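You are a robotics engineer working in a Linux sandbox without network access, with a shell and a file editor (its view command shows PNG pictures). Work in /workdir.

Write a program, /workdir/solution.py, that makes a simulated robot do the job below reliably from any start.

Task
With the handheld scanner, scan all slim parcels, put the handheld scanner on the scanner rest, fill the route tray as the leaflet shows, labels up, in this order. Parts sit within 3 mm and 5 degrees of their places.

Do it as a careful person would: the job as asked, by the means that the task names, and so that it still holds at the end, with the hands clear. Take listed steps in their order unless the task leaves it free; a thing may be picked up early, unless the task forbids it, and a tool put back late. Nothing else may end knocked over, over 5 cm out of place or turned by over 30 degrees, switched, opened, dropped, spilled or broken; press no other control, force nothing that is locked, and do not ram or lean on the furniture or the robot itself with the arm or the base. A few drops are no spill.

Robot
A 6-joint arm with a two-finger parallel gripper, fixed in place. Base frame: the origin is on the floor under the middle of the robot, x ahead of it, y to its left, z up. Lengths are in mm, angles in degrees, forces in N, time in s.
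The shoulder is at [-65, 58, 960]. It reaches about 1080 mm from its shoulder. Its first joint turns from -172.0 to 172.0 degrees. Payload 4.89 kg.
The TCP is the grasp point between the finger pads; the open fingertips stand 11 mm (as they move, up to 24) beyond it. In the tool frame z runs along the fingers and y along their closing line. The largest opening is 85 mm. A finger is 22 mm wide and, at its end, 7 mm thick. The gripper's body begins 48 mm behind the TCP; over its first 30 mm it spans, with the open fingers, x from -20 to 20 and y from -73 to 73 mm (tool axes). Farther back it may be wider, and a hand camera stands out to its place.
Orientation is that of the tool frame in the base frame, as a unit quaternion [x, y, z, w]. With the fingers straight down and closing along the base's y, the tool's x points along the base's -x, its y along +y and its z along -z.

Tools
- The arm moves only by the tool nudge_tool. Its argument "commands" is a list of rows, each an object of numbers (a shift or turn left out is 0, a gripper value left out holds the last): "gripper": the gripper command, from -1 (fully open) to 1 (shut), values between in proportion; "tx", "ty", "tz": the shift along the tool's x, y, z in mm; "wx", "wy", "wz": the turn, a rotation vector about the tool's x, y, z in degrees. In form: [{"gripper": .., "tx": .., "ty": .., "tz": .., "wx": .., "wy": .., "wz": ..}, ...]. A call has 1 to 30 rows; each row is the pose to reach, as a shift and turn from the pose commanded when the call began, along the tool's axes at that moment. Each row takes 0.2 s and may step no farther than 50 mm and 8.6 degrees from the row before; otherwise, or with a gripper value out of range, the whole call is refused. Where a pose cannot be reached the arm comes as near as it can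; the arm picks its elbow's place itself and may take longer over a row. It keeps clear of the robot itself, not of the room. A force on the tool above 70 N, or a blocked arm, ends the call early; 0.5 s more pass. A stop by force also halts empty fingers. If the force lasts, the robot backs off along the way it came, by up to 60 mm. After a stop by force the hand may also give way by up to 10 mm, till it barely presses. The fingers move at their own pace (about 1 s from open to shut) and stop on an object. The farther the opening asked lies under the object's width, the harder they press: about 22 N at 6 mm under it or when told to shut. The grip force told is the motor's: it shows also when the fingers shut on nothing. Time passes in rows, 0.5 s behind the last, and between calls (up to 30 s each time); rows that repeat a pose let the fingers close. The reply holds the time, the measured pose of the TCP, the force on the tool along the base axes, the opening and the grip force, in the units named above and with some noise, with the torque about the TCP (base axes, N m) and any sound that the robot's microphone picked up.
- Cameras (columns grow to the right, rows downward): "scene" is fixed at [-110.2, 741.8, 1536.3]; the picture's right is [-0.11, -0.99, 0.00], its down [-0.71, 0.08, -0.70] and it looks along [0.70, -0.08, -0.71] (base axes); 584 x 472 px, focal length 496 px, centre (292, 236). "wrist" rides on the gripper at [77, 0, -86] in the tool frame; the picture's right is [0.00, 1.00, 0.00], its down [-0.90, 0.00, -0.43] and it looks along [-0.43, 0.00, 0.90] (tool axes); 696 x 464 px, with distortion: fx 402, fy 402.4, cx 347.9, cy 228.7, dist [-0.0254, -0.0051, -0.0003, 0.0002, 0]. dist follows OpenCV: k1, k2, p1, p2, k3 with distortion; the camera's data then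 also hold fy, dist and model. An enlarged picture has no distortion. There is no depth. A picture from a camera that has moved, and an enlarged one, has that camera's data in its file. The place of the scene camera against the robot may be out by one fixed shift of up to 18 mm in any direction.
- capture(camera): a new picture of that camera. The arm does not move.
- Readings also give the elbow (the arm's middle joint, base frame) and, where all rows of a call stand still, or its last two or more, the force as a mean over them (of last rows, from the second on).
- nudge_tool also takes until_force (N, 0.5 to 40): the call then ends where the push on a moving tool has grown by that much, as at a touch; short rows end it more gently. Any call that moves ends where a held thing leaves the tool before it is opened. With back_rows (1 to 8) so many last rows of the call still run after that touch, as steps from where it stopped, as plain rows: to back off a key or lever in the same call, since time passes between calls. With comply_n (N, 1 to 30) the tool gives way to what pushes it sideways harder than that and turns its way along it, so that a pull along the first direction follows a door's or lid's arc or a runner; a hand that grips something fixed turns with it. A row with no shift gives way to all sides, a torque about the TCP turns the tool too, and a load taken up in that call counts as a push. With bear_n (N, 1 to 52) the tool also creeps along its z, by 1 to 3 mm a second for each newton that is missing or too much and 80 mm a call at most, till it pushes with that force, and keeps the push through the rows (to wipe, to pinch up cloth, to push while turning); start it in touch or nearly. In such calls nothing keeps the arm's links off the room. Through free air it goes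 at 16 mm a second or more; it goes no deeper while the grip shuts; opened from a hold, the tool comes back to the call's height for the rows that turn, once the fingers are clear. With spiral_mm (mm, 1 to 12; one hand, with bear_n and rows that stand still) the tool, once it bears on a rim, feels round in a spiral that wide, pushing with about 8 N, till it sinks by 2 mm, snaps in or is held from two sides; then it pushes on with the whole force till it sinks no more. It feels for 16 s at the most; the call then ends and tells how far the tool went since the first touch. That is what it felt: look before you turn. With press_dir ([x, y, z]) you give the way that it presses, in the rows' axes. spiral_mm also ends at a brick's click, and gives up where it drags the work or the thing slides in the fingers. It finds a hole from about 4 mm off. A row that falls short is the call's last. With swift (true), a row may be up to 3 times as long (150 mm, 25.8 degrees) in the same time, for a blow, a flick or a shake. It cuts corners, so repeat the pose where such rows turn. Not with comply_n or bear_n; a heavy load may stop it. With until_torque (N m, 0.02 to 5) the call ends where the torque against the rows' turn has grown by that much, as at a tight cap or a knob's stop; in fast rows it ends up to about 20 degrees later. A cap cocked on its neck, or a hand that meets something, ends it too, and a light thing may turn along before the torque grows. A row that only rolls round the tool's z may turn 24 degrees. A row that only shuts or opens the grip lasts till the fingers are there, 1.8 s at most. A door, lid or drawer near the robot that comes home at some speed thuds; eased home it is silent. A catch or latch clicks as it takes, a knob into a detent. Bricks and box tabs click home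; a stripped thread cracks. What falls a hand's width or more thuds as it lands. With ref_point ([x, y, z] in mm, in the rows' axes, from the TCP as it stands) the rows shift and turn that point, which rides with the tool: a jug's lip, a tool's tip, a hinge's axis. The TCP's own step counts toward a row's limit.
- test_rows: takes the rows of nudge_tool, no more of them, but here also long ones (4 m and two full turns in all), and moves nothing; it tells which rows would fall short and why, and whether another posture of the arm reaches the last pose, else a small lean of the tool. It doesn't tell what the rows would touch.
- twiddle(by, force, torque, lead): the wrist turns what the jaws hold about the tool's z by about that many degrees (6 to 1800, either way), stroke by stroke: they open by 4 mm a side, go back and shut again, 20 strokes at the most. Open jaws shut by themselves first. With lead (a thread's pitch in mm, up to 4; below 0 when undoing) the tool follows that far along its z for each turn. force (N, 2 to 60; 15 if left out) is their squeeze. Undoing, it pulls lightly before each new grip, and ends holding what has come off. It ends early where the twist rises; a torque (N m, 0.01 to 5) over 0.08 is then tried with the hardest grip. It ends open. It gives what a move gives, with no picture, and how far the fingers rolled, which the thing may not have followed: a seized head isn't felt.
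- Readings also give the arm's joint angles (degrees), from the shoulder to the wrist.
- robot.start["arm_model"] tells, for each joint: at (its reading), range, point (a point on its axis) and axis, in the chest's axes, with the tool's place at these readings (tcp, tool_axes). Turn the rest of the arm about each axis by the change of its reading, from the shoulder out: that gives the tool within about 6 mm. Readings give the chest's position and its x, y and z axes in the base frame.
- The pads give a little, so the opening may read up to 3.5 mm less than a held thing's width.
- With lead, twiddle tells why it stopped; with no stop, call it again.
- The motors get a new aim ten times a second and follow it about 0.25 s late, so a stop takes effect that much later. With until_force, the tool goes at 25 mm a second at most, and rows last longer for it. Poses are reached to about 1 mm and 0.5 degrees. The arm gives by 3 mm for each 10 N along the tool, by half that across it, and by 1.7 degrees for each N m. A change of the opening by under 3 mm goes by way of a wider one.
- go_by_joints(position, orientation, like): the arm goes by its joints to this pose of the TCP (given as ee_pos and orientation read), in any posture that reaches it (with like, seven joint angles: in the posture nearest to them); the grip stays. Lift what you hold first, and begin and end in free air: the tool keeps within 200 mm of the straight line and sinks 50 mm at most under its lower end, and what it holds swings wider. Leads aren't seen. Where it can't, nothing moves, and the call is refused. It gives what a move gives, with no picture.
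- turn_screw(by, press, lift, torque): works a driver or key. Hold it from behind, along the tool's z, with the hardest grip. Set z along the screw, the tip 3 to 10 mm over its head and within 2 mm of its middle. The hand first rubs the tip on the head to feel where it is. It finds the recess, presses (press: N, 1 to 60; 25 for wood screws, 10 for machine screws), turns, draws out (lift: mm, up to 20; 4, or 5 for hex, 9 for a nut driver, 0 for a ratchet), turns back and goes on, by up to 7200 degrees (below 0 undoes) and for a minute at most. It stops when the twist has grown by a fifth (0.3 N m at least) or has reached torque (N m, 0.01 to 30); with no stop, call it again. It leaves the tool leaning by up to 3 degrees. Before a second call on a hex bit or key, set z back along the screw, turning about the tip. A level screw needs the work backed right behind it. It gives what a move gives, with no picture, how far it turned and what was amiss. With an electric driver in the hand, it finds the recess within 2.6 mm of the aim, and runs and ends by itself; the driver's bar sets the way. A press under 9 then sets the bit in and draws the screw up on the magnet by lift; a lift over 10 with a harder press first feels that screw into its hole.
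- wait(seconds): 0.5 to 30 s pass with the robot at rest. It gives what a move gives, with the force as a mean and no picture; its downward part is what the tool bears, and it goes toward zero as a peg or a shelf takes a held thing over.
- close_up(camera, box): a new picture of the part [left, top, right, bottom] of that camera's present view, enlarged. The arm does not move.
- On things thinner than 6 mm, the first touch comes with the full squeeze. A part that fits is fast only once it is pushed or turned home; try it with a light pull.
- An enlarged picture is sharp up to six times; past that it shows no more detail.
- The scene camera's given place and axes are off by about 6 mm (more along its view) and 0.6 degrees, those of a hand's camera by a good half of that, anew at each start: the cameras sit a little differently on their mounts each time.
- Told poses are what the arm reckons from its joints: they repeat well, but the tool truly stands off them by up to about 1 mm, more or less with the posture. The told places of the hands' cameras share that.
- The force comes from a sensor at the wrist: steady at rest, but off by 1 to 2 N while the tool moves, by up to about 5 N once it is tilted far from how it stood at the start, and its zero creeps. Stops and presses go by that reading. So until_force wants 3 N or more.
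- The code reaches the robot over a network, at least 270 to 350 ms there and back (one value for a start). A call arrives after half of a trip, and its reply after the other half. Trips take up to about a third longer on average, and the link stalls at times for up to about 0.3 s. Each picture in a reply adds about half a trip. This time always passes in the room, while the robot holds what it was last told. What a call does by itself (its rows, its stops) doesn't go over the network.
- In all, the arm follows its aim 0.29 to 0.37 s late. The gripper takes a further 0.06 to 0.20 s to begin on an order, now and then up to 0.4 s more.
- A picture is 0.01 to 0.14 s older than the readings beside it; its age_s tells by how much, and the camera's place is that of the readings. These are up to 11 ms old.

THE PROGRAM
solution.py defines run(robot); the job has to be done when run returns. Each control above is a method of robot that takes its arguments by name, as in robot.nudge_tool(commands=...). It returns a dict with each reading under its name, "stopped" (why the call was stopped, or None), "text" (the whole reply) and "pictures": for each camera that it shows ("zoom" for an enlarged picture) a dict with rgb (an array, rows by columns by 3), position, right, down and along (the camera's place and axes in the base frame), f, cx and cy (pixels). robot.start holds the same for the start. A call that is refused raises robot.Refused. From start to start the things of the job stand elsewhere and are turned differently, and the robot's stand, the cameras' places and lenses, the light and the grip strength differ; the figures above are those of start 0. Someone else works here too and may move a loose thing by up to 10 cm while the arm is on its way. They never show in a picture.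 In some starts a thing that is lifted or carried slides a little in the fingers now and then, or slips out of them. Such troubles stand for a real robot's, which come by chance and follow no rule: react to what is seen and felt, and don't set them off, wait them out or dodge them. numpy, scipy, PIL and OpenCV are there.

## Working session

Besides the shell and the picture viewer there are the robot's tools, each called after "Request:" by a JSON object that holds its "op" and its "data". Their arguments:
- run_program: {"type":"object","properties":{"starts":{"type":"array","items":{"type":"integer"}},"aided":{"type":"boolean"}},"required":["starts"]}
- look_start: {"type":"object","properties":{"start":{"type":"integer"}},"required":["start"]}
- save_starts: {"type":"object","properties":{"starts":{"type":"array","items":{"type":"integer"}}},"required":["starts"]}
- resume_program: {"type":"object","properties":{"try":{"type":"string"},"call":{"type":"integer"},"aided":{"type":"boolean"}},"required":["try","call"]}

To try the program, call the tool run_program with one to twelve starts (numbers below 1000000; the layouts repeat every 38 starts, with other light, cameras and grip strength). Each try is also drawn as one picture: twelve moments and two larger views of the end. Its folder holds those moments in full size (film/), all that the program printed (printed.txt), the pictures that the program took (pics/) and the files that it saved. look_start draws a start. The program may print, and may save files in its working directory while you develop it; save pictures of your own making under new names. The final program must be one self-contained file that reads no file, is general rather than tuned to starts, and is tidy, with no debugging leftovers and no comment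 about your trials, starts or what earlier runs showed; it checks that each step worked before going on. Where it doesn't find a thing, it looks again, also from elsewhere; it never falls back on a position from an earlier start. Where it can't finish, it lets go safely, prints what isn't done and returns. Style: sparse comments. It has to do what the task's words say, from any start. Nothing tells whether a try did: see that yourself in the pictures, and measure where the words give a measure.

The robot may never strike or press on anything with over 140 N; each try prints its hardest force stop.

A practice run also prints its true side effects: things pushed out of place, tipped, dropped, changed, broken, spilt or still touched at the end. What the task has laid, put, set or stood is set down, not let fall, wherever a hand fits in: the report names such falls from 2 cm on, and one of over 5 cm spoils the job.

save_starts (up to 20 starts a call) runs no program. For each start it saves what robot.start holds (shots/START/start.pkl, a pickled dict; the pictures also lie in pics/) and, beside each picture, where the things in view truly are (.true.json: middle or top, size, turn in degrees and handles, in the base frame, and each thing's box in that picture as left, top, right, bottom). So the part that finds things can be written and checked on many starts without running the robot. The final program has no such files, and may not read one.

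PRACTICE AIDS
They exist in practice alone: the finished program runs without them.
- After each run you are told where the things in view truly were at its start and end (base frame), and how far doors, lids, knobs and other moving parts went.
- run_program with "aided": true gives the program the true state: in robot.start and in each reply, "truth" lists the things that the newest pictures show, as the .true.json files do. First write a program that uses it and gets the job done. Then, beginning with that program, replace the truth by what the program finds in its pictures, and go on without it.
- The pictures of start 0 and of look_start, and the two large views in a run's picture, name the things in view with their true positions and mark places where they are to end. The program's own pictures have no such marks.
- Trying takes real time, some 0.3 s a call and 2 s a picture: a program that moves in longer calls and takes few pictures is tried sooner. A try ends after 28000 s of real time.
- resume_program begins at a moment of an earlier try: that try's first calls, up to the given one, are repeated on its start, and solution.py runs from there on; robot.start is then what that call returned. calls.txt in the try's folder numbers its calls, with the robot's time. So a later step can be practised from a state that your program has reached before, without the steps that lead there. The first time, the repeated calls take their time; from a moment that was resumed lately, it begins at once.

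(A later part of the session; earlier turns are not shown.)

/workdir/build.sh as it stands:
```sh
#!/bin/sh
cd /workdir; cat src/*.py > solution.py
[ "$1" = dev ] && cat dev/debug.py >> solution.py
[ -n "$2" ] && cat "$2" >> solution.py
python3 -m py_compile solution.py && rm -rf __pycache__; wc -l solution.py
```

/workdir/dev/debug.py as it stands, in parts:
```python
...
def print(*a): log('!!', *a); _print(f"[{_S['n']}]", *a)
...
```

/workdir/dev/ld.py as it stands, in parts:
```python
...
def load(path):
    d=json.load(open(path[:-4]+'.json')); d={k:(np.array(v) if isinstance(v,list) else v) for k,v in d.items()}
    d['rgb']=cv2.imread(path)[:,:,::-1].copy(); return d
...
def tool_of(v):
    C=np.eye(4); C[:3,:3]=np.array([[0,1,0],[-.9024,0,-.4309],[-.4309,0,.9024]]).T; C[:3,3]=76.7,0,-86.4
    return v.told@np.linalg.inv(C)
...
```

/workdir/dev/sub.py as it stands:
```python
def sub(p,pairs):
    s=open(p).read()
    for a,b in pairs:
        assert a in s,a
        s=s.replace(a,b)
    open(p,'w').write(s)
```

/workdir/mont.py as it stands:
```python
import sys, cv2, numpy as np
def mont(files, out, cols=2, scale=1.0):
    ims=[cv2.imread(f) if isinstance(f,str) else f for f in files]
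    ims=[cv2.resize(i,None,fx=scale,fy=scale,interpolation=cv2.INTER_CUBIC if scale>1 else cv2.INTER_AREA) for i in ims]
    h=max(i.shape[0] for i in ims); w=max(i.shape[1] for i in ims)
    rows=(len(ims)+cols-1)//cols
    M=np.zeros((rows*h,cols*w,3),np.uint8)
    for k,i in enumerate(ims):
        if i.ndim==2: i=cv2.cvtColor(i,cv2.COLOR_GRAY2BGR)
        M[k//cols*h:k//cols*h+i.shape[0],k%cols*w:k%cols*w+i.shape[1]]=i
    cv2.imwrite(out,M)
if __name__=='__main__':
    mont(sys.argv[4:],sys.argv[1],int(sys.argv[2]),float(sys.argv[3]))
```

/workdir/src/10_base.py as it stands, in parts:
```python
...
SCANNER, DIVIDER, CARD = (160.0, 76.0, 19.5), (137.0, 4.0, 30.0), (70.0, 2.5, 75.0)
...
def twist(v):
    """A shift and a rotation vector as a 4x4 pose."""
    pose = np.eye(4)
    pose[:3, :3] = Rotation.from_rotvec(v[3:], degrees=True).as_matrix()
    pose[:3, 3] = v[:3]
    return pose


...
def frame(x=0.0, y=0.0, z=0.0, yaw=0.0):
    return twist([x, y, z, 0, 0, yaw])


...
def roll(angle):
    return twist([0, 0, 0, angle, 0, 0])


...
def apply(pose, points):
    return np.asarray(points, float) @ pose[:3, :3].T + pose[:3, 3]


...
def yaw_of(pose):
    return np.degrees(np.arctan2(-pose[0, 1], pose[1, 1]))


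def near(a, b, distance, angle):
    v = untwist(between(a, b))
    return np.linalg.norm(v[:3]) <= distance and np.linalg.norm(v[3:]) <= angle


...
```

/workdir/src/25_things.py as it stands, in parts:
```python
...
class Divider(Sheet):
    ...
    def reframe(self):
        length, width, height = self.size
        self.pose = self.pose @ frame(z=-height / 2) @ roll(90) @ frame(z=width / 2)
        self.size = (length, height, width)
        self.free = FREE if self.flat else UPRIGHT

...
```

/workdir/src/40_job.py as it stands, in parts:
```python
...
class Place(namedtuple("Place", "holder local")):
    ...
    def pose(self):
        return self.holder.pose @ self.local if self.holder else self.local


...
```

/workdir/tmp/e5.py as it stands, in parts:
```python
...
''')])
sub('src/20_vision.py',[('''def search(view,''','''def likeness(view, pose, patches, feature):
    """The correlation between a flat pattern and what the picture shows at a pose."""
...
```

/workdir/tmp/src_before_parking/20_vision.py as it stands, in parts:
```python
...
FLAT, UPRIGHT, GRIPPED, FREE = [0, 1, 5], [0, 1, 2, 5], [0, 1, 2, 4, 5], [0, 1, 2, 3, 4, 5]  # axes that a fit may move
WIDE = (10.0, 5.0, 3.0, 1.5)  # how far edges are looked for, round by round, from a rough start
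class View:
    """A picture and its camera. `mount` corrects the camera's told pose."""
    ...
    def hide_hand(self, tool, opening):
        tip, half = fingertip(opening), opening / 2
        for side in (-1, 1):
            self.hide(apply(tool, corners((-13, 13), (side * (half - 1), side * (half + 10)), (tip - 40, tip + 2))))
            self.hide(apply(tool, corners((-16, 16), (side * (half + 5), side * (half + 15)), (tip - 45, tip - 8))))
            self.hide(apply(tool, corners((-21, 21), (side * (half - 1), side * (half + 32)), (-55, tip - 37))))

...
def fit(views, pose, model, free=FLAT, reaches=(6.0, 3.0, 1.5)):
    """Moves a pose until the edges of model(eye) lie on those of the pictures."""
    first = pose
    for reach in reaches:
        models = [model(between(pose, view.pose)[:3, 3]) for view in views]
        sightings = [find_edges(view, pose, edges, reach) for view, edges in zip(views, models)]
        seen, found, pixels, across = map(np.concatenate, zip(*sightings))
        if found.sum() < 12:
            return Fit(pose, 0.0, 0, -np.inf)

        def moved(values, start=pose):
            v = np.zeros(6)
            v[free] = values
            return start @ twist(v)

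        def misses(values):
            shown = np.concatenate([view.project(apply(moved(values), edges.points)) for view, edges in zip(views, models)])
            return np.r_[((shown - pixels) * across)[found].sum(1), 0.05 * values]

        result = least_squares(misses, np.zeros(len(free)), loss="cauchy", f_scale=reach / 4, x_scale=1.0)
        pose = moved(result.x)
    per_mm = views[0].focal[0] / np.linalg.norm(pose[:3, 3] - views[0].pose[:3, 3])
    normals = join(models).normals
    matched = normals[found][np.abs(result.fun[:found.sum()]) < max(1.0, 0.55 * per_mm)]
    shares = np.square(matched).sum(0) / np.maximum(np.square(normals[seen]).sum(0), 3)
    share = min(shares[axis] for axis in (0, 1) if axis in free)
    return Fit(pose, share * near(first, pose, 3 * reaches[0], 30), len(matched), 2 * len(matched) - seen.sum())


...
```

View /workdir/tmp/v045.png

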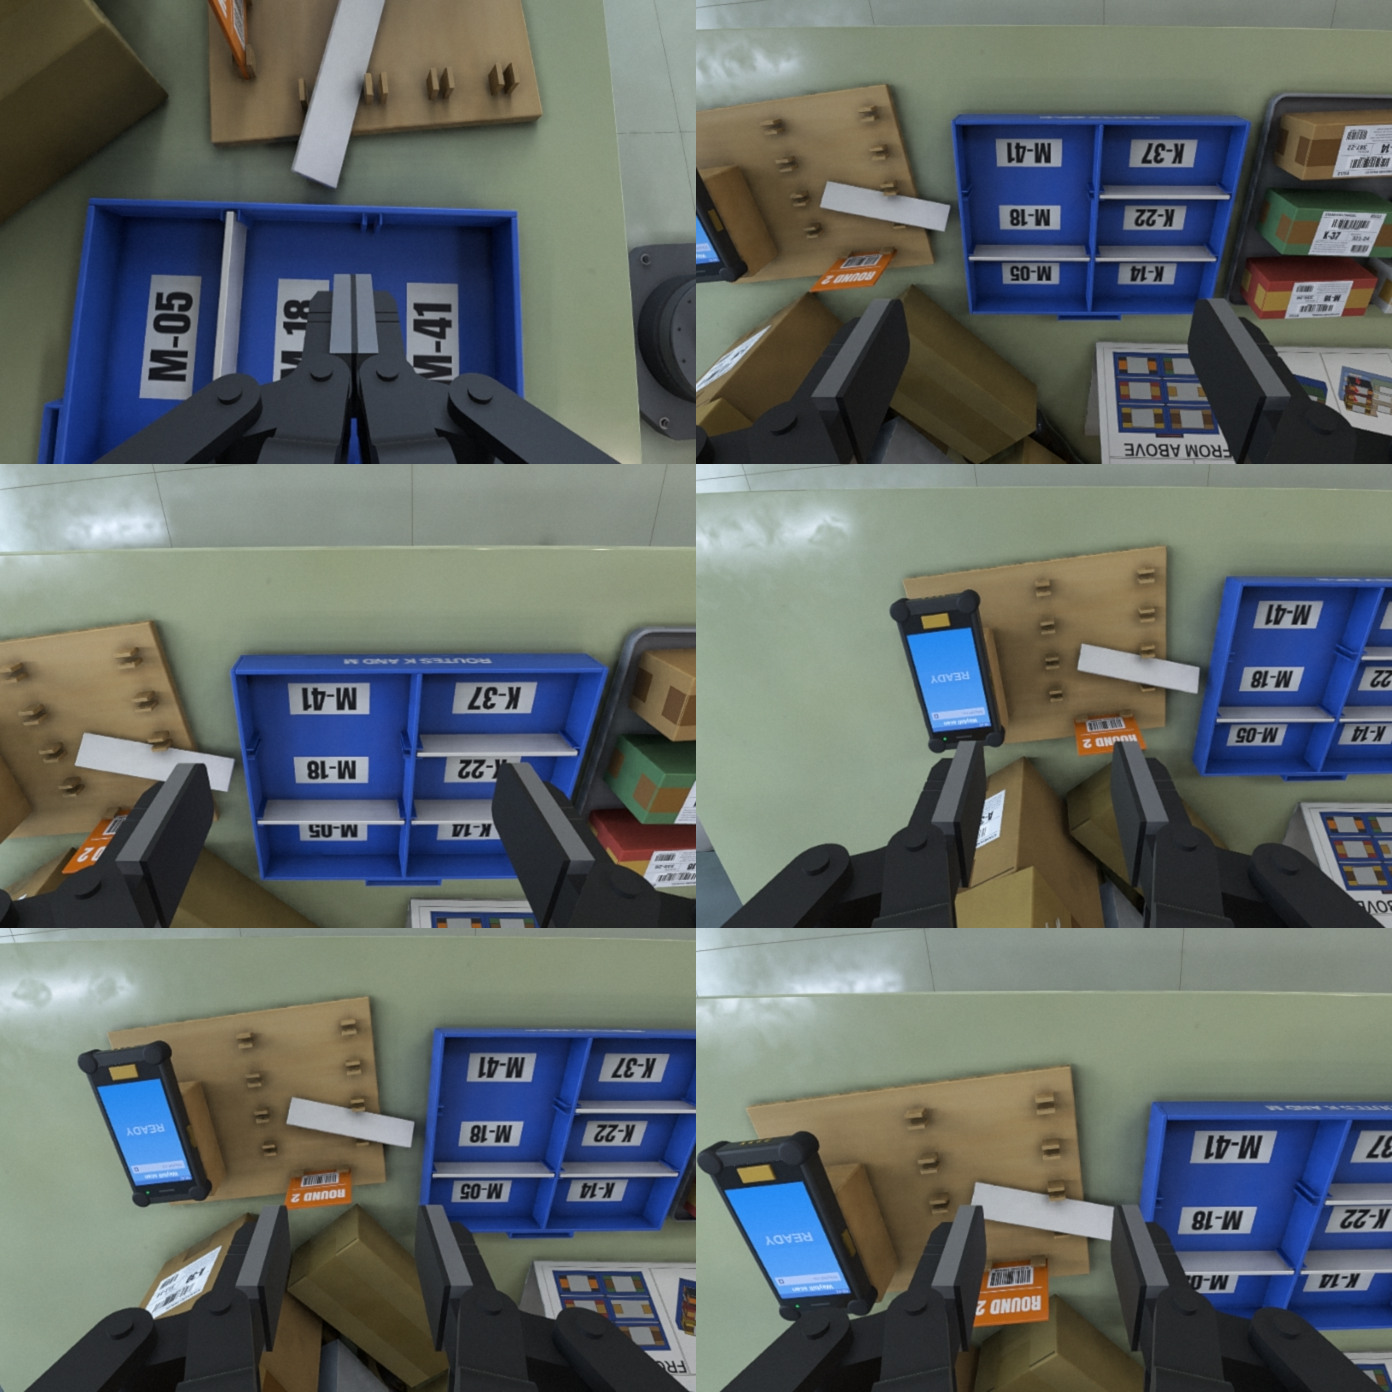

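```bash
cd /workdir && cat runs/045_start76/calls.txt | sed -n 325,345p | cut -c1-150; python3 - <<'E'
import sys; sys.path.insert(0,'dev')
from ld import *
fs=sorted(glob.glob('runs/045_start76/pics/*.png'))
M=twist([-1.77, -1.45, 2.35, -0.17, 0.05, -0.02])
V=[]
for i,f in enumerate(fs):
    v=View(load(f),M); v.hide_hand(tool_of(v),0 if i==0 else 85 if i<3 else 41); V.append(v)
d=Divider('d',DIVIDER); d.pose=frame(); d.reframe()
for r in (-50,-35,-20,0,20,35):
    st=frame(763,392,770,119)@roll(r)@frame(z=2)
    res=fit(V[:12],st,d.silhouette,FREE,WIDE)
    print(r,res.share,res.count,res.score,apply(res.pose,[0,0,-2]),yaw_of(res.pose),res.pose[2,:3])
for pair in ([1,2],[7,8],[1,2,8],[1,2,3],[0,1,2],[3],[4],[5]):
  print(pair)
  for r in (-35,0,35):
    st=frame(763,392,770,119)@roll(r)@frame(z=2)
    res=fit([V[i] for i in pair],st,d.silhouette,FREE,WIDE)
    print('  ',r,f'{res.share:.2f}',res.count,res.score,apply(res.pose,[0,0,-2]),f'{yaw_of(res.pose):.1f}',res.pose[2,:3])
E
```

```text
325 655.3 s nudge_tool
326 657.6 s nudge_tool
327 658.0 s capture
328 660.9 s nudge_tool
329 662.1 s nudge_tool
330 663.4 s wait
331 663.8 s capture
332 666.4 s nudge_tool
333 671.4 s nudge_tool
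334 671.8 s capture
335 674.7 s nudge_tool
336 675.0 s capture
337 680.9 s nudge_tool
338 682.7 s nudge_tool
339 685.2 s nudge_tool
340 685.6 s capture
341 687.5 s nudge_tool
342 687.9 s capture
343 693.4 s nudge_tool
344 696.7 s nudge_tool
345 697.9 s nudge_tool
-50 0.702928870292887 1046 931 [764.14 392.84 769.7 ] 119.12645267869277 [ 0.   -0.63  0.77]
-35 0.702928870292887 1046 931 [764.14 392.84 769.7 ] 119.12633200494199 [ 0.   -0.63  0.78]
-20 0.702928870292887 1046 931 [764.14 392.84 769.7 ] 119.12608584750774 [ 0.   -0.63  0.77]
0 0.0 1046 931 [764.14 392.84 769.7 ] 119.12662932643653 [ 0.   -0.63  0.78]
20 0.0 1046 931 [764.14 392.84 769.7 ] 119.12662615633201 [ 0.   -0.63  0.77]
35 0.0 1046 931 [764.14 392.84 769.7 ] 119.1262654996768 [ 0.   -0.63  0.77]
[1, 2]
   -35 0.96 167 162 [763.49 392.72 770.58] 119.0 [ 0.03 -0.61  0.8 ]
   0 0.00 169 167 [763.43 392.7  770.59] 118.9 [ 0.02 -0.65  0.76]
   35 0.00 167 162 [763.49 392.71 770.59] 119.0 [ 0.03 -0.61  0.8 ]
[7, 8]
   -35 0.98 178 175 [764.27 393.   768.73] 119.1 [ 0.   -0.67  0.74]
   0 0.00 178 173 [764.17 393.05 768.74] 119.1 [-0.   -0.57  0.82]
   35 0.00 178 173 [764.17 393.05 768.73] 119.1 [-0.   -0.57  0.82]
[1, 2, 8]
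   -35 0.97 240 234 [763.7  392.73 770.04] 119.2 [ 0.02 -0.55  0.84]
   0 0.00 243 240 [763.36 392.66 770.66] 118.9 [ 0.02 -0.65  0.76]
   35 0.00 240 234 [763.69 392.73 770.06] 119.2 [ 0.02 -0.55  0.84]
[1, 2, 3]
   -35 0.93 264 250 [765.11 392.82 768.25] 119.0 [ 0.01 -0.62  0.79]
   0 0.00 263 248 [765.12 392.82 768.24] 119.0 [ 0.01 -0.62  0.79]
   35 0.00 263 248 [765.11 392.82 768.26] 119.0 [ 0.01 -0.62  0.79]
[0, 1, 2]
   -35 0.78 238 216 [764.28 392.92 769.2 ] 119.0 [ 0.01 -0.63  0.78]
   0 0.00 238 216 [764.28 392.93 769.21] 119.0 [ 0.01 -0.63  0.78]
   35 0.00 238 216 [764.28 392.92 769.2 ] 119.0 [ 0.01 -0.63  0.78]
[3]
   -35 0.97 103 100 [765.14 392.47 768.71] 119.0 [ 0.01 -0.63  0.78]
   0 0.00 103 100 [765.14 392.47 768.71] 119.0 [ 0.01 -0.63  0.78]
   35 0.00 103 100 [765.14 392.47 768.71] 119.0 [ 0.01 -0.63  0.78]
[4]
   -35 0.98 102 100 [764.9  392.33 768.83] 119.1 [ 0.   -0.62  0.78]
   0 0.54 93 80 [765.54 393.48 767.14] 119.1 [-0.    0.3   0.96]
   35 0.46 92 78 [764.88 393.53 770.6 ] 119.2 [-0.    0.34  0.94]
[5]
   -35 1.00 90 90 [764.69 391.03 765.1 ] 118.9 [ 0.01 -0.6   0.8 ]
   0 0.00 90 90 [764.68 391.04 765.12] 118.9 [ 0.01 -0.6   0.8 ]
   35 0.00 90 90 [764.69 391.02 765.08] 118.9 [ 0.01 -0.6   0.8 ]
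```

```bash
cd /workdir && python3 - <<'E'
import sys; sys.path.insert(0,'dev')
from sub import sub
sub('src/20_vision.py',[("near(first, pose, 3 * reaches[0], 30)","near(first, pose, 3 * reaches[0], 5 * reaches[0])")])
E
grep -n "near(first" src/*.py; cat dev/x_drop2.py; cat tmp/b3.py; cat dev/drops.py; cat dev/mkresume.py
```

```text
src/20_vision.py:256:    return Fit(pose, share * near(first, pose, 3 * reaches[0], 5 * reaches[0]), len(matched), 2 * len(matched) - seen.sum())
# lets things fall part of the way along the carry; the program's own recovery follows
import pickle
Job.scan_parcels = lambda self: None
Job.return_scanner = lambda self: None
Job.check_scanner = lambda self: None
if not CHANCE.get(Parcel): Job.place_parcels = lambda self: None
def drop(self, place, rng):
    arm, th = self.arm, self.load
    goal = raised(self.tool_for(place.pose), th.lift)
    def cut(goals, step, **o):
        poses, start = [], arm.aim
        for g in goals:
            turn = np.linalg.norm(untwist(between(start, g))[3:])
            count = int(np.ceil(max(np.linalg.norm(g[:3, 3] - start[:3, 3]) / step, turn / 7, 1e-3)))
            poses += [blend(start, g, (k + 1) / count) for k in range(count)]; start = g
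        n = int(rng.integers(3, max(4, min(len(poses) - 1, 24))))
        rows = [dict(zip(("tx", "ty", "tz", "wx", "wy", "wz"), untwist(between(arm.aim, p)).tolist())) for p in poses[:n + 2]]
        rows[n]['gripper'] = 1 - 2 * min(th.size[1] + 14, 85) / 85
        arm.take(arm.robot.nudge_tool(commands=rows)); arm.aim = arm.pose
        arm.take(arm.robot.wait(seconds=1.0))
        log(f'  DROP {th.name} row {n}/{len(poses)}')
        raise Trouble('DROPPED')
    arm.follow = cut
    try: self.travel(goal)
    finally: del arm.follow
_carry = Job.carry_over
_rng = None
_done = set()
def carry_over(self, place):
    global _rng
    if _rng is None: _rng = np.random.default_rng(int(self.tray.pose[0, 3] * 1000))
    if self.load.name not in _done:
        _done.add(self.load.name)
        if _rng.random() < CHANCE.get(type(self.load), 0): drop(self, place, _rng)
    return _carry(self, place)
Job.carry_over = carry_over
ATTEMPTS = 5
exec(open('/workdir/dev/drops.py').read())
_o=Sheet.off_colour; rec=[]
def o(s,v,p): r=_o(s,v,p); rec.append(r); return r
Sheet.off_colour=o
out=[]
for i,r in enumerate(R):
    if 'card' not in r['name'] and i%4: continue
    t=r['truth']; V=[hidden(r,k) for k in (0,1)]; T=r['tray']; x,y=between(T,r['guess'])[:2,3]; rec.clear()
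    th=sheet_of(r); ok=th.find_in_two(V,T@frame(x,min(y,35),30))
    out.append(f"{i}{r['name'][0]}:{'ok' if ok else 'NO'} e{np.linalg.norm(apply(th.pose,[0,0,-th.size[2]/2])-t['centre']):.0f} c{[round(float(c),2) for c in rec[:3]]}")
print('; '.join(out))
V=[view_of('043_start76',c,85) for c in (332,334)]; d=Divider('d',DIVIDER)
print(d.off_colour(V,frame(657.39,607.89,783,-139)))
exec(open('/workdir/dev/ld.py').read())
def drops():
    out=[]
    for f in sorted(glob.glob('/workdir/runs/033_*/drops.pkl')):
        for r in pickle.load(open(f,'rb')):
            r['run']=f.split('/')[-2][-2:]; out.append(r)
    return out
def dview(r,k):
    v=View(r['views'][k][0],r['mount']); v.hide_hand(tool_of(v),85); return v
def truth_of(r,k=-1):
    "the true record of the dropped thing: the one that the others do not account for"
    key='card' if 'card' in r['name'] else 'divider'
    T=[t for t in r['views'][k][1] if key in t['name']]
    if key=='card': return T[0] if T else None
    old=[t for q in R if q['run']==r['run'] and q is not r and R.index(q)<R.index(r) and 'div' in q['name'] for t in [q.get('truth')] if t]
    known=[apply(p,[0,0,-15]) for n,(p,h) in r['others'].items() if 'div' in n and n!=r['name'] and p[2,3]>700]+[np.array(t['centre']) for t in old]
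    T=[t for t in T if all(np.linalg.norm(np.array(t['centre'])-k)>4 for k in known)] or T
    return min(T,key=lambda t:np.linalg.norm(np.array(t['centre'][:2])-r['guess'][:2,3]))
class L(list):
    def index(s,x): return [i for i,y in enumerate(s) if y is x][0]
R=L(drops())
for r in R: r['truth']=truth_of(r)
def hidden(r,k):
    "a view with the other sheets hidden, also those dropped earlier"
    v=dview(r,k); key='card' if 'card' in r['name'] else 'divider'
    if key=='divider':
        for n,(p,h) in r['others'].items():
            if 'div' in n and n!=r['name'] and p[2,3]>700: v.hide(apply(p,Divider('d',DIVIDER).hull()))
    return v
def sheet_of(r):
    th=Card('route card',CARD) if 'card' in r['name'] else Divider('divider',DIVIDER); th.pose=r['guess']; return th
_hidden=hidden
def hidden(r,k):
    v=_hidden(r,k)
    for n,(p,h) in r['others'].items():
        if 'parcel' in n: v.hide(apply(p,Parcel(n[-4:]).hull()))
    return v
"mkresume.py RUN CALL 'python lines using j' -> tmp/x.py: a job whose state is read from that run's log"
import re,sys
run,call,body=sys.argv[1],int(sys.argv[2]),sys.argv[3]
poses={}
for l in open(f'/workdir/runs/{run}/log.txt'):
    m=re.search(r'\[(\d+)',l)
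    if m and not l.startswith('!!') and int(m[1])>call: break
    m=re.search(r'calibrate_camera: \[(.*?)\] tray \[(.*?)\]',l)
    if m: mount=[float(x) for x in m[1].split()]; poses['route tray']=[float(x) for x in m[2].split()]
    m=re.search(r'track (.*?) ok .* at \[(.*?)\]',l)
    if m: poses[m[1]]=[float(x) for x in m[2].split()]
open('/workdir/tmp/x.py','w').write(f'''
def run(robot):
    st = robot.wait(seconds=0.5); st['pictures'] = robot.capture(camera='wrist')['pictures']
    class R:
        start = st; Refused = robot.Refused
        def __getattr__(s, n): return getattr(robot, n)
    j = Job(R()); j.arm.mount = twist({mount}); P = {poses}
    j.tray.pose = frame(*P['route tray']); j.stand.shift_to(frame(*P['stand']))
    for t in j.others(None):
        if t.name in P: t.pose = frame(*P[t.name]); j.file(t)
    try:
        exec({body!r}, dict(globals(), j=j))
    except (Trouble, Failure) as e: print('Stopped', e)
    j.stand_clear()
''')
```

```bash
cd /workdir && (time python3 tmp/b3.py) 2>&1 | cut -c1-1500; ./build.sh dev tmp/x.py
```

```text
0d:ok e1 c[0.02]; 3r:ok e1 c[0.19]; 4d:ok e1 c[0.05]; 6r:ok e1 c[0.2]; 8d:ok e1 c[0.05]; 9r:ok e1 c[0.15]; 12d:ok e2 c[0.04]; 14r:ok e1 c[0.12]; 16d:ok e1 c[0.02]; 19r:ok e3 c[0.16]; 20d:ok e1 c[0.01]; 22r:ok e11 c[0.16]; 24d:ok e1 c[0.06]; 27r:ok e4 c[0.2]; 28d:ok e1 c[0.01]; 30r:ok e1 c[0.27]; 32d:ok e2 c[0.02]; 33r:NO e167 c[]; 36d:ok e113 c[0.03]; 37r:ok e5 c[0.19]; 40r:ok e2 c[0.19]
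0.43759423

real	0m58.580s
user	0m57.521s
sys	0m0.327s
1459 solution.py
```

Request:
{"op": "resume_program", "data": {"try": "043_start76", "call": 329, "aided": true}}

```text
start 76: the program ran to its end; ended at 813 s after 71 calls; force stops 0; side effects: none; picture: runs/046_start76/film.png
truly, at the start (base frame, mm): handheld scanner middle [883.0, 237.0, 820.0], turned -42.0 degrees; scanner rest top [883.0, 237.0, 810.0], turned -42.0 degrees; slim parcel middle [386.0, 708.0, 783.0], turned -46.0 degrees; slim parcel middle [415.0, 936.0, 780.0], turned -51.0 degrees; slim parcel middle [450.0, 765.0, 785.0], turned 129.0 degrees; slim parcel middle [285.0, 822.0, 781.0], turned -52.0 degrees; slim parcel middle [515.0, 821.0, 782.0], turned -47.0 degrees; slim parcel middle [350.0, 879.0, 784.0], turned 134.0 degrees; white divider middle [729.0, 291.0, 774.0], turned -42.0 degrees; white divider middle [756.0, 320.0, 774.0], turned -42.0 degrees; white divider middle [783.0, 350.0, 774.0], turned -42.0 degrees; white divider middle [810.0, 380.0, 774.0], turned -42.0 degrees; orange route card middle [836.0, 410.0, 796.0], turned -42.0 degrees
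truly, at the end (base frame, mm): handheld scanner middle [884.0, 237.0, 820.0], turned -42.0 degrees; scanner rest top [884.0, 237.0, 810.0], turned -42.0 degrees; slim parcel middle [386.0, 708.0, 783.0], turned -46.0 degrees; slim parcel middle [415.0, 936.0, 780.0], turned -51.0 degrees; slim parcel middle [450.0, 765.0, 785.0], turned 129.0 degrees; slim parcel middle [285.0, 822.0, 781.0], turned -52.0 degrees; slim parcel middle [515.0, 821.0, 782.0], turned -47.0 degrees; slim parcel middle [350.0, 879.0, 784.0], turned 134.0 degrees; white divider middle [608.0, 658.0, 771.0], turned -49.0 degrees; white divider middle [551.0, 608.0, 771.0], turned -49.0 degrees; white divider middle [702.0, 550.0, 771.0], turned -49.0 degrees; white divider middle [646.0, 500.0, 771.0], turned 131.0 degrees; orange route card middle [839.0, 409.0, 796.0], turned -42.0 degrees; blue route tray middle [630.0, 583.0, 768.0], turned -49.0 degrees; long parcel middle [915.0, 585.0, 787.0], turned -7.0 degrees; left scan key middle [864.0, 271.0, 820.0], slid to -0.0 (shut 0.0, open 1.0)
truly, parts that move: front scan key slides from 0 (shut) to 1 (open) mm: -0 at the start, -0 to -0 on the way, -0 at the end; left scan key slides from 0 (shut) to 1 (open) mm: -0 at the start, -0 to -0 on the way, -0 at the end; right scan key slides from 0 (shut) to 1 (open) mm: -0 at the start, -0 to -0 on the way, -0 at the end
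[15] divider 4: it has slipped
```

```bash
cd /workdir && cut -c1-200 runs/046_start76/log.txt
```

```text
    [5] two divider 4 True share=0.99 n=173 score=171 mid [764.17 392.85 769.37] yaw 119 up [ 0.02 -0.61  0.79] flat True
  [5 t=675] choose: divider 4 grip [40.    0.   21.25] z [ 0.  0. -1.] x -1.0 place [-60. -82.  19.   0.   0.   0.]
    [8] feel step 5.0 left [-0.14  0.29 -0.3 ] F=[ 2.1 -2.9  1.4] w=41.2
    [9] track stand ok d=[-0.05  1.82  0.    0.    0.    0.17] share=0.90 n=146 at [829.39 310.18 758.   -41.8 ]
    [9] track divider 4 ok d=[-0.73  0.   -0.33  0.77  1.48  0.08] share=0.97 n=79 at [764.58 392.88 770.68 119.28]
    [11] feel step 5.0 left [ 0.37 -0.01 -0.33] F=[ 1.7 -2.6  1. ] w=41.2
    [12] track divider 4 ok d=[0.65 0.09 0.   0.   0.   0.46] share=0.96 n=76 at [764.2  393.42 770.63 119.85]
    [13] shut w=30.4 f=39.3
!! divider 4: it has slipped
      [16 t=699] STOP stopped in row 1: the held thing left the tool; the  F=[ 2.  -2.5  0.8] at [734.1 421.4 847.8] w=0.0
    [16] shut w=0.0 f=23.0
    [22] two divider 4 True share=0.97 n=207 score=202 mid [788.86 432.95 765.73] yaw 124 up [-0.01 -0.18  0.98] flat True
  [22 t=711] choose: divider 4 grip [28.12  0.   17.08] z [-0.34  0.   -0.94] x -0.9 place [-60. -82.  19.   0.   0.   0.]
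    [25] feel step 5.0 left [-0.27 -0.63 -0.9 ] F=[ 0.6 -1.2  0.3] w=40.7
    [26] track stand ok d=[1.06 0.18 0.   0.   0.   0.09] share=0.59 n=116 at [830.29 309.61 758.   -41.7 ]
    [26] track divider 4 ok d=[-0.54  0.53 -1.44 -8.75 -1.4  -0.28] share=0.99 n=105 at [789.36 431.52 766.19 124.07]
  [26 t=724] choose: divider 4 grip [28.12  0.   22.08] z [-0.34  0.   -0.94] x -0.9 place [-60. -82.  19.   0.   0.   0.]
    [28] track stand ok d=[-0.04  0.31  0.    0.    0.    0.12] share=0.60 n=145 at [830.47 309.87 758.   -41.59]
    [28] track divider 4 ok d=[ 0.6  -0.04  0.79  1.2   1.48  0.16] share=0.98 n=98 at [788.77 432.07 766.96 124.36]
    [32] feel step 5.0 left [ 0.11 -0.92  0.18] F=[ 0.9 -1.7  0.8] w=40.7
    [33] track divider 4 ok d=[ 0.06 -0.22  0.    0.    0.   -0.03] share=0.99 n=99 at [788.91 432.24 767.03 124.32]
    [34] shut w=29.9 f=38.8
    [36] track divider 4 ok d=[ 0.   -0.25 -0.    0.    0.   -0.  ] share=1.00 n=76 at [788.85 433.07 826.75 124.51]
    [39] feel step 5.0 left [ 0.01  0.58 -0.22] F=[-1.   0.   1.3] w=29.9
    [40] track divider 4 ok d=[ 0.   -0.24  0.    0.    0.    0.  ] share=1.00 n=75 at [731.99 288.13 836.64 -41.8 ]
    [40] track stand ok d=[-0.66 -0.8   0.    0.    0.   -0.65] share=1.00 n=76 at [829.44 309.71 758.   -42.24]
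    [42] feel step 4.0 left [-0.19  0.17  0.08] F=[-1.  -0.2  1.3] w=29.9
    [43] feel step 1.0 left [ 0.21 -0.43  0.08] F=[-0.8  0.1  1.3] w=29.9
      [44 t=762] STOP stopped in row 14: the force on the tool changed by  F=[-0.4  0.5  1.8] at [750.3 270.6 798.9] w=29.9
    [44] feel step 2.0 left [-0.39 -0.53 29.58] F=[-0.4  0.5  1.8] w=29.9
    [47] track stand ok d=[ 0.03 -0.37  0.    0.    0.    0.  ] share=0.87 n=223 at [829.22 309.42 758.   -42.23]
    [47] track divider 4 ok d=[ 1.17 -0.04 -0.82  0.28  0.1  -0.01] share=1.00 n=100 at [730.51 288.22 776.18 -42.25]
  [47 t=765] choose: divider 4 grip [-0.    0.   12.44] z [ 0.  0. -1.] x -1.0 place [ 72. -38.  30.   0.   0.   0.]
    [50] feel step 5.0 left [-0.14 -0.05  0.18] F=[ 2.4 -3.6  1.4] w=31.5
    [54] feel step 5.0 left [ 0.63 -0.31  0.08] F=[ 2.  -3.7  1.2] w=31.5
    [55] shut w=3.9 f=35.3
    [57] track divider 4 ok d=[-0.   -0.49 -0.    0.    0.    0.  ] share=1.00 n=15 at [723.34 278.98 846.54 -42.92]
    [59] feel step 5.0 left [ 0.29  0.02 -0.42] F=[-0.1 -0.2  0.9] w=3.9
    [60] track divider 4 ok d=[-0.   -0.47  0.   -0.   -0.    0.  ] share=1.00 n=18 at [645.59 498.65 845.77 -48.84]
    [60] track route tray ok d=[ 0.23 -0.36  0.    0.   -0.    0.1 ] share=0.92 n=260 at [625.99 578.71 756.   -48.64]
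    [62] feel step 4.0 left [-0.17 -0.01 -0.42] F=[ 0.1 -0.4  1.3] w=3.9
    [63] feel step 1.0 left [-0.07 -0.41  0.28] F=[-0.2  0.   1.1] w=3.9
      [64 t=804] STOP stopped in row 11: the force on the tool changed by  F=[ 0.4 -0.2  1.9] at [646.1 499.6 803.4] w=3.9
    [64] feel step 2.0 left [-0.07 -0.11 35.08] F=[ 0.4 -0.2  1.9] w=3.9
      [65 t=806] STOP stopped in row 5: the force on the tool changed by a F=[-0.1 -0.4  1.8] at [646.5 499.  802.4] w=3.9
    [65] feel step 2.0 left [ 0.33 -0.71 34.08] F=[-0.1 -0.4  1.8] w=3.9
    [68] track route tray ok d=[-0.04  0.11  0.    0.   -0.   -0.03] share=0.94 n=315 at [626.05 578.81 756.   -48.68]
    [68] track divider 4 ok d=[-0.04  0.26 -0.03  0.   -0.    0.06] share=1.00 n=47 at [645.22 499.85 785.97 -48.62]
  [68 t=810] sits: divider 4 True [-0.04  0.26 -0.03  0.   -0.    0.06]
```

```bash
cd /workdir
(echo "CHANCE={Divider:.5,Card:1}"; cat dev/x_drop2.py) > tmp/x.py && ./build.sh dev tmp/x.py; cat dev/check.py
```

```text
1483 solution.py
# summary of a batch from logs: hitches and seat errors
import glob,re,sys,numpy as np
for D in sorted(glob.glob('/workdir/runs/'+sys.argv[1])):
    L=open(D+'/log.txt').read().split('\n'); last={}; low=[]
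    for l in L:
        m=re.search(r'sits: (.*?) (True|False) \[(.*?)\]',l)
        if m: last[m[1]]=(m[2],np.array(m[3].split(),float))
        m=re.search(r'\[(\d+)\] track (.*?) (ok|FAIL) d=.* share=(\S+) n=(\d+)',l)
        if m and (m[3]=='FAIL' or float(m[4])<.6): low.append(f'{m[1]}:{m[2].replace("parcel ","")}{"!" if m[3]=="FAIL" else ""}={m[4]}')
    reads=[l.split('aim_at: ')[1] for l in L if 'aim_at' in l]
    print(D.split('/')[-1],'parts',len(last),'bad',[k for k,v in last.items() if v[0]!='True'],'reads',sum(r.split(' -> ')[0]==r.split(' -> ')[1] for r in reads),'/',len(reads),'max xy %.1f'%max([np.hypot(*v[1][:2]) for k,v in last.items() if 'parcel' in k] or [0]))
    print('    ',' '.join(low[:14]))
```

Request:
{"op": "run_program", "data": {"starts": [95,81,84,85,87,88], "aided": true}}

```text
start 95: the program ran to its end; ended at 424 s after 183 calls; force stops 0; side effects: none; picture: runs/047_start95/film.png
truly, at the start (base frame, mm): handheld scanner middle [888.0, 128.0, 820.0], turned -50.0 degrees; scanner rest top [888.0, 128.0, 810.0], turned -50.0 degrees; slim parcel middle [421.0, 602.0, 783.0], turned -46.0 degrees; slim parcel middle [450.0, 829.0, 780.0], turned -51.0 degrees; slim parcel middle [486.0, 658.0, 785.0], turned 129.0 degrees; slim parcel middle [321.0, 716.0, 781.0], turned -52.0 degrees; slim parcel middle [550.0, 715.0, 782.0], turned -47.0 degrees; slim parcel middle [385.0, 773.0, 784.0], turned 134.0 degrees; white divider middle [743.0, 203.0, 774.0], turned -50.0 degrees; white divider middle [774.0, 228.0, 774.0], turned -50.0 degrees; white divider middle [804.0, 254.0, 774.0], turned -50.0 degrees; white divider middle [835.0, 280.0, 774.0], turned -50.0 degrees; orange route card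 middle [866.0, 306.0, 796.0], turned -50.0 degrees; front scan key middle [843.0, 90.0, 829.0], slid to -0.0 (shut 0.0, open 1.0); left scan key middle [873.0, 164.0, 820.0], slid to -0.0 (shut 0.0, open 1.0); blue route tray middle [665.0, 477.0, 768.0], turned -49.0 degrees
truly, at the end (base frame, mm): handheld scanner middle [888.0, 128.0, 820.0], turned -50.0 degrees; scanner rest top [888.0, 128.0, 810.0], turned -50.0 degrees; slim parcel middle [421.0, 602.0, 783.0], turned -46.0 degrees; slim parcel middle [450.0, 829.0, 780.0], turned -51.0 degrees; slim parcel middle [486.0, 658.0, 785.0], turned 129.0 degrees; slim parcel middle [321.0, 716.0, 781.0], turned -52.0 degrees; slim parcel middle [550.0, 715.0, 782.0], turned -47.0 degrees; slim parcel middle [385.0, 773.0, 784.0], turned 134.0 degrees; white divider middle [642.0, 552.0, 771.0], turned -49.0 degrees; white divider middle [585.0, 502.0, 771.0], turned -49.0 degrees; white divider middle [737.0, 444.0, 771.0], turned -49.0 degrees; white divider middle [679.0, 395.0, 771.0], turned -49.0 degrees; orange route card middle [824.0, 363.0, 760.0], turned -49.0 degrees; left scan key middle [873.0, 164.0, 820.0], slid to -0.0 (shut 0.0, open 1.0); front scan key middle [843.0, 90.0, 829.0], slid to -0.0 (shut 0.0, open 1.0); wooden parts stand middle [843.0, 208.0, 780.0], turned -50.0 degrees
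truly, parts that move: front scan key slides from 0 (shut) to 1 (open) mm: -0 at the start, -0 to -0 on the way, -0 at the end; left scan key slides from 0 (shut) to 1 (open) mm: -0 at the start, -0 to -0 on the way, -0 at the end
[33] divider 1: DROPPED
[72] divider 2: DROPPED
[158] route card: DROPPED
[164] route card: no grip is within reach
[170] route card: no grip is within reach
[176] route card: no grip is within reach
[182] route card: no grip is within reach
[182] Stopped: the route card could not be put in its place. Not done: insert the route card; put the parcels in the tray; check that the scanner is still on its rest.

start 81: the program ran to its end; ended at 473 s after 206 calls; force stops 0; side effects: none; picture: runs/047_start81/film.png
truly, at the start (base frame, mm): handheld scanner middle [920.0, -45.0, 820.0], turned -52.0 degrees; scanner rest top [920.0, -45.0, 810.0], turned -52.0 degrees; slim parcel middle [421.0, 460.0, 783.0], turned -46.0 degrees; slim parcel middle [450.0, 688.0, 780.0], turned -51.0 degrees; slim parcel middle [486.0, 517.0, 785.0], turned 129.0 degrees; slim parcel middle [321.0, 575.0, 781.0], turned -52.0 degrees; slim parcel middle [550.0, 574.0, 782.0], turned -47.0 degrees; slim parcel middle [385.0, 631.0, 784.0], turned 134.0 degrees; white divider middle [778.0, 34.0, 774.0], turned -52.0 degrees; white divider middle [809.0, 59.0, 774.0], turned -52.0 degrees; white divider middle [841.0, 83.0, 774.0], turned -52.0 degrees; white divider middle [872.0, 108.0, 774.0], turned -52.0 degrees; orange route card middle [903.0, 133.0, 796.0], turned -52.0 degrees; front scan key middle [874.0, -82.0, 829.0], slid to -0.0 (shut 0.0, open 1.0); left scan key middle [907.0, -8.0, 820.0], slid to -0.0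 (shut 0.0, open 1.0); wooden parts stand middle [878.0, 36.0, 780.0], turned -52.0 degrees
truly, at the end (base frame, mm): handheld scanner middle [922.0, -44.0, 820.0], turned -52.0 degrees; slim parcel middle [421.0, 460.0, 783.0], turned -46.0 degrees; slim parcel middle [450.0, 688.0, 780.0], turned -51.0 degrees; slim parcel middle [486.0, 517.0, 785.0], turned 129.0 degrees; slim parcel middle [321.0, 575.0, 781.0], turned -52.0 degrees; slim parcel middle [550.0, 574.0, 782.0], turned -47.0 degrees; slim parcel middle [385.0, 631.0, 784.0], turned 134.0 degrees; white divider middle [643.0, 411.0, 771.0], turned -49.0 degrees; white divider middle [584.0, 361.0, 771.0], turned -48.0 degrees; white divider middle [737.0, 303.0, 771.0], turned -49.0 degrees; white divider middle [680.0, 253.0, 771.0], turned -48.0 degrees; orange route card middle [719.0, 409.0, 787.0], turned -39.0 degrees; blue route tray middle [665.0, 335.0, 768.0], turned -49.0 degrees; grey inbound tray middle [435.0, 574.0, 756.0], turned -49.0 degrees; long parcel middle [950.0, 338.0, 787.0], turned -7.0 degrees; route leaflet middle [732.0, 689.0, 883.0], turned -43.0 degrees
truly, parts that move: front scan key slides from 0 (shut) to 1 (open) mm: -0 at the start, -0 to -0 on the way, -0 at the end; left scan key slides from 0 (shut) to 1 (open) mm: -0 at the start, -0 to -0 on the way, -0 at the end
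[54] divider 2: DROPPED
[122] divider 4: DROPPED
[161] route card: the fingers did not get round it
[175] route card: the fingers did not get round it
[194] route card: DROPPED
[201] route card: no grip is within reach
[205] route card: no grip is within reach
[205] Stopped: the route card could not be put in its place. Not done: insert the route card; put the parcels in the tray; check that the scanner is still on its rest.

start 84: the program ran to its end; ended at 485 s after 223 calls; force stops 0; side effects: none; picture: runs/047_start84/film.png
truly, at the start (base frame, mm): handheld scanner middle [853.0, 126.0, 820.0], turned -54.0 degrees; scanner rest top [853.0, 127.0, 810.0], turned -54.0 degrees; slim parcel middle [350.0, 672.0, 783.0], turned -46.0 degrees; slim parcel middle [379.0, 900.0, 780.0], turned -51.0 degrees; slim parcel middle [415.0, 729.0, 785.0], turned 129.0 degrees; slim parcel middle [250.0, 787.0, 781.0], turned -52.0 degrees; slim parcel middle [480.0, 786.0, 782.0], turned -47.0 degrees; slim parcel middle [315.0, 843.0, 784.0], turned 134.0 degrees; white divider middle [713.0, 210.0, 774.0], turned -54.0 degrees; white divider middle [745.0, 234.0, 774.0], turned -54.0 degrees; white divider middle [778.0, 258.0, 774.0], turned -54.0 degrees; white divider middle [810.0, 281.0, 774.0], turned -54.0 degrees; orange route card middle [842.0, 305.0, 796.0], turned -54.0 degrees; front scan key middle [805.0, 91.0, 829.0], slid to -0.0 (shut 0.0, open 1.0); left scan key middle [840.0, 164.0, 820.0], slid to -0.0 (shut 0.0, open 1.0); wooden parts stand middle [813.0, 209.0, 780.0], turned -54.0 degrees
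truly, at the end (base frame, mm): handheld scanner middle [854.0, 128.0, 820.0], turned -55.0 degrees; scanner rest top [855.0, 128.0, 810.0], turned -55.0 degrees; slim parcel middle [350.0, 672.0, 783.0], turned -46.0 degrees; slim parcel middle [379.0, 900.0, 780.0], turned -51.0 degrees; slim parcel middle [415.0, 729.0, 785.0], turned 129.0 degrees; slim parcel middle [250.0, 787.0, 781.0], turned -52.0 degrees; slim parcel middle [480.0, 786.0, 782.0], turned -47.0 degrees; slim parcel middle [315.0, 843.0, 784.0], turned 134.0 degrees; white divider middle [572.0, 623.0, 771.0], turned -49.0 degrees; white divider middle [514.0, 573.0, 771.0], turned -49.0 degrees; white divider middle [667.0, 515.0, 771.0], turned -49.0 degrees; white divider middle [608.0, 465.0, 771.0], turned -49.0 degrees; orange route card middle [640.0, 487.0, 765.0], turned -49.0 degrees; blue route tray middle [594.0, 547.0, 768.0], turned -49.0 degrees; long parcel middle [880.0, 550.0, 787.0], turned -7.0 degrees; wooden parts stand middle [816.0, 211.0, 780.0], turned -55.0 degrees
truly, parts that move: front scan key slides from 0 (shut) to 1 (open) mm: -0 at the start, -0 to -0 on the way, -0 at the end; left scan key slides from 0 (shut) to 1 (open) mm: -0 at the start, -0 to -0 on the way, -0 at the end
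[57] divider 2: the arm stopped short (stopped in row 17: the held thing left the tool; the commanded pose is now the measured one)
[100] divider 3: DROPPED
[117] divider 3: the arm stopped short (stopped in row 7: the held thing left the tool; the commanded pose is now the measured one)
[185] route card: it has slipped
[204] route card: DROPPED
[210] route card: no grip is within reach
[216] route card: no grip is within reach
[222] route card: no grip is within reach
[222] Stopped: the route card could not be put in its place. Not done: insert the route card; put the parcels in the tray; check that the scanner is still on its rest.

start 85: the program ran to its end; ended at 437 s after 188 calls; force stops 0; side effects: none; picture: runs/047_start85/film.png
truly, at the start (base frame, mm): handheld scanner middle [797.0, 185.0, 820.0], turned -51.0 degrees; scanner rest top [798.0, 185.0, 810.0], turned -51.0 degrees; slim parcel middle [350.0, 673.0, 783.0], turned -46.0 degrees; slim parcel middle [379.0, 900.0, 780.0], turned -51.0 degrees; slim parcel middle [415.0, 729.0, 785.0], turned 129.0 degrees; slim parcel middle [250.0, 787.0, 781.0], turned -52.0 degrees; slim parcel middle [479.0, 786.0, 782.0], turned -47.0 degrees; slim parcel middle [314.0, 844.0, 784.0], turned 134.0 degrees; white divider middle [654.0, 262.0, 774.0], turned -51.0 degrees; white divider middle [685.0, 287.0, 774.0], turned -51.0 degrees; white divider middle [717.0, 312.0, 774.0], turned -51.0 degrees; white divider middle [748.0, 338.0, 774.0], turned -51.0 degrees; orange route card middle [779.0, 363.0, 796.0], turned -51.0 degrees; front scan key middle [752.0, 148.0, 829.0], slid to -0.0 (shut 0.0, open 1.0); left scan key middle [783.0, 221.0, 820.0], slid to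 -0.0 (shut 0.0, open 1.0); wooden parts stand middle [754.0, 266.0, 780.0], turned -51.0 degrees
truly, at the end (base frame, mm): handheld scanner middle [797.0, 185.0, 820.0], turned -51.0 degrees; scanner rest top [797.0, 185.0, 810.0], turned -51.0 degrees; slim parcel middle [350.0, 673.0, 783.0], turned -46.0 degrees; slim parcel middle [379.0, 900.0, 780.0], turned -51.0 degrees; slim parcel middle [415.0, 729.0, 785.0], turned 129.0 degrees; slim parcel middle [250.0, 787.0, 781.0], turned -52.0 degrees; slim parcel middle [479.0, 786.0, 782.0], turned -47.0 degrees; slim parcel middle [314.0, 844.0, 784.0], turned 134.0 degrees; white divider middle [571.0, 624.0, 771.0], turned -49.0 degrees; white divider middle [514.0, 573.0, 771.0], turned -48.0 degrees; white divider middle [666.0, 515.0, 771.0], turned -49.0 degrees; white divider middle [609.0, 466.0, 771.0], turned -49.0 degrees; orange route card middle [650.0, 605.0, 787.0], turned -52.0 degrees; blue route tray middle [594.0, 547.0, 768.0], turned -49.0 degrees; grey inbound tray middle [365.0, 786.0, 756.0], turned -49.0 degrees; long parcel middle [879.0, 550.0, 787.0], turned -7.0 degrees
truly, parts that move: front scan key slides from 0 (shut) to 1 (open) mm: -0 at the start, -0 to -0 on the way, -0 at the end; left scan key slides from 0 (shut) to 1 (open) mm: -0 at the start, -0 to -0 on the way, -0 at the end; right scan key slides from 0 (shut) to 1 (open) mm: -0 at the start, -0 to -0 on the way, -0 at the end
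[75] divider 3: DROPPED
[95] divider 3: the arm stopped short (stopped in row 7: the held thing left the tool; the commanded pose is now the measured one)
[162] route card: DROPPED
[169] route card: no grip is within reach
[175] route card: no grip is within reach
[181] route card: no grip is within reach
[187] route card: no grip is within reach
[187] Stopped: the route card could not be put in its place. Not done: insert the route card; put the parcels in the tray; check that the scanner is still on its rest.

start 87: the program ran to its end; ended at 417 s after 188 calls; force stops 0; side effects: none; picture: runs/047_start87/film.png
truly, at the start (base frame, mm): handheld scanner middle [857.0, 57.0, 820.0], turned -54.0 degrees; scanner rest top [857.0, 57.0, 810.0], turned -54.0 degrees; slim parcel middle [386.0, 567.0, 783.0], turned -46.0 degrees; slim parcel middle [414.0, 794.0, 780.0], turned -51.0 degrees; slim parcel middle [450.0, 623.0, 785.0], turned 129.0 degrees; slim parcel middle [285.0, 681.0, 781.0], turned -52.0 degrees; slim parcel middle [515.0, 680.0, 782.0], turned -47.0 degrees; slim parcel middle [350.0, 737.0, 784.0], turned 134.0 degrees; white divider middle [718.0, 141.0, 774.0], turned -54.0 degrees; white divider middle [750.0, 165.0, 774.0], turned -54.0 degrees; white divider middle [782.0, 188.0, 774.0], turned -54.0 degrees; white divider middle [815.0, 212.0, 774.0], turned -54.0 degrees; orange route card middle [847.0, 236.0, 796.0], turned -54.0 degrees; grey inbound tray middle [400.0, 680.0, 756.0], turned -49.0 degrees
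truly, at the end (base frame, mm): handheld scanner middle [857.0, 57.0, 820.0], turned -54.0 degrees; scanner rest top [857.0, 57.0, 810.0], turned -54.0 degrees; slim parcel middle [386.0, 567.0, 783.0], turned -46.0 degrees; slim parcel middle [414.0, 794.0, 780.0], turned -51.0 degrees; slim parcel middle [285.0, 681.0, 781.0], turned -52.0 degrees; slim parcel middle [515.0, 680.0, 782.0], turned -47.0 degrees; slim parcel middle [350.0, 737.0, 784.0], turned 134.0 degrees; white divider middle [607.0, 517.0, 771.0], turned -49.0 degrees; white divider middle [550.0, 468.0, 771.0], turned -49.0 degrees; white divider middle [702.0, 410.0, 771.0], turned -49.0 degrees; white divider middle [645.0, 359.0, 771.0], turned -49.0 degrees; orange route card middle [802.0, 324.0, 757.0], turned -135.0 degrees; left scan key middle [845.0, 94.0, 820.0], slid to -0.0 (shut 0.0, open 1.0); front scan key middle [809.0, 22.0, 829.0], slid to -0.0 (shut 0.0, open 1.0); wooden parts stand middle [818.0, 140.0, 780.0], turned -54.0 degrees; blue route tray middle [630.0, 441.0, 768.0], turned -49.0 degrees
truly, parts that move: front scan key slides from 0 (shut) to 1 (open) mm: -0 at the start, -0 to -0 on the way, -0 at the end; left scan key slides from 0 (shut) to 1 (open) mm: -0 at the start, -0 to -0 on the way, -0 at the end
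[57] divider 2: DROPPED
[120] divider 4: DROPPED
[163] route card: DROPPED
[169] route card: no grip is within reach
[175] route card: no grip is within reach
[181] route card: no grip is within reach
[187] route card: no grip is within reach
[187] Stopped: the route card could not be put in its place. Not done: insert the route card; put the parcels in the tray; check that the scanner is still on its rest.

start 88: the program ran to its end; ended at 428 s after 186 calls; force stops 0; side effects: none; picture: runs/047_start88/film.png
truly, at the start (base frame, mm): handheld scanner middle [903.0, 192.0, 820.0], turned -46.0 degrees; scanner rest top [903.0, 192.0, 810.0], turned -46.0 degrees; slim parcel middle [367.0, 625.0, 779.0], turned 132.0 degrees; slim parcel middle [450.0, 900.0, 780.0], turned -51.0 degrees; slim parcel middle [466.0, 709.0, 785.0], turned -60.0 degrees; slim parcel middle [320.0, 787.0, 781.0], turned -52.0 degrees; slim parcel middle [550.0, 786.0, 782.0], turned -47.0 degrees; slim parcel middle [385.0, 844.0, 784.0], turned 134.0 degrees; white divider middle [753.0, 256.0, 774.0], turned -46.0 degrees; white divider middle [782.0, 284.0, 774.0], turned -46.0 degrees; white divider middle [810.0, 312.0, 774.0], turned -46.0 degrees; white divider middle [839.0, 339.0, 774.0], turned -46.0 degrees; orange route card middle [868.0, 367.0, 796.0], turned -46.0 degrees; blue route tray middle [665.0, 547.0, 768.0], turned -49.0 degrees; grey inbound tray middle [435.0, 786.0, 756.0], turned -49.0 degrees
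truly, at the end (base frame, mm): handheld scanner middle [903.0, 191.0, 820.0], turned -46.0 degrees; scanner rest top [903.0, 192.0, 810.0], turned -46.0 degrees; slim parcel middle [367.0, 625.0, 779.0], turned 132.0 degrees; slim parcel middle [450.0, 900.0, 780.0], turned -51.0 degrees; slim parcel middle [466.0, 709.0, 785.0], turned -60.0 degrees; slim parcel middle [550.0, 786.0, 782.0], turned -47.0 degrees; slim parcel middle [385.0, 844.0, 784.0], turned 134.0 degrees; white divider middle [642.0, 623.0, 771.0], turned -48.0 degrees; white divider middle [585.0, 573.0, 771.0], turned -49.0 degrees; white divider middle [737.0, 516.0, 771.0], turned -48.0 degrees; white divider middle [679.0, 466.0, 771.0], turned -49.0 degrees; orange route card middle [700.0, 495.0, 773.0], turned -41.0 degrees; blue route tray middle [665.0, 547.0, 768.0], turned -49.0 degrees; front scan key middle [860.0, 150.0, 829.0], slid to -0.0 (shut 0.0, open 1.0); wooden parts stand middle [852.0, 268.0, 780.0], turned -46.0 degrees
truly, parts that move: front scan key slides from 0 (shut) to 1 (open) mm: -0 at the start, -0 to -0 on the way, -0 at the end; left scan key slides from 0 (shut) to 1 (open) mm: -0 at the start, -0 to -0 on the way, -0 at the end
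[33] divider 1: DROPPED
[74] divider 2: DROPPED
[161] route card: DROPPED
[167] route card: no grip is within reach
[173] route card: no grip is within reach
[179] route card: no grip is within reach
[185] route card: no grip is within reach
[185] Stopped: the route card could not be put in its place. Not done: insert the route card; put the parcels in the tray; check that the scanner is still on its rest.
```

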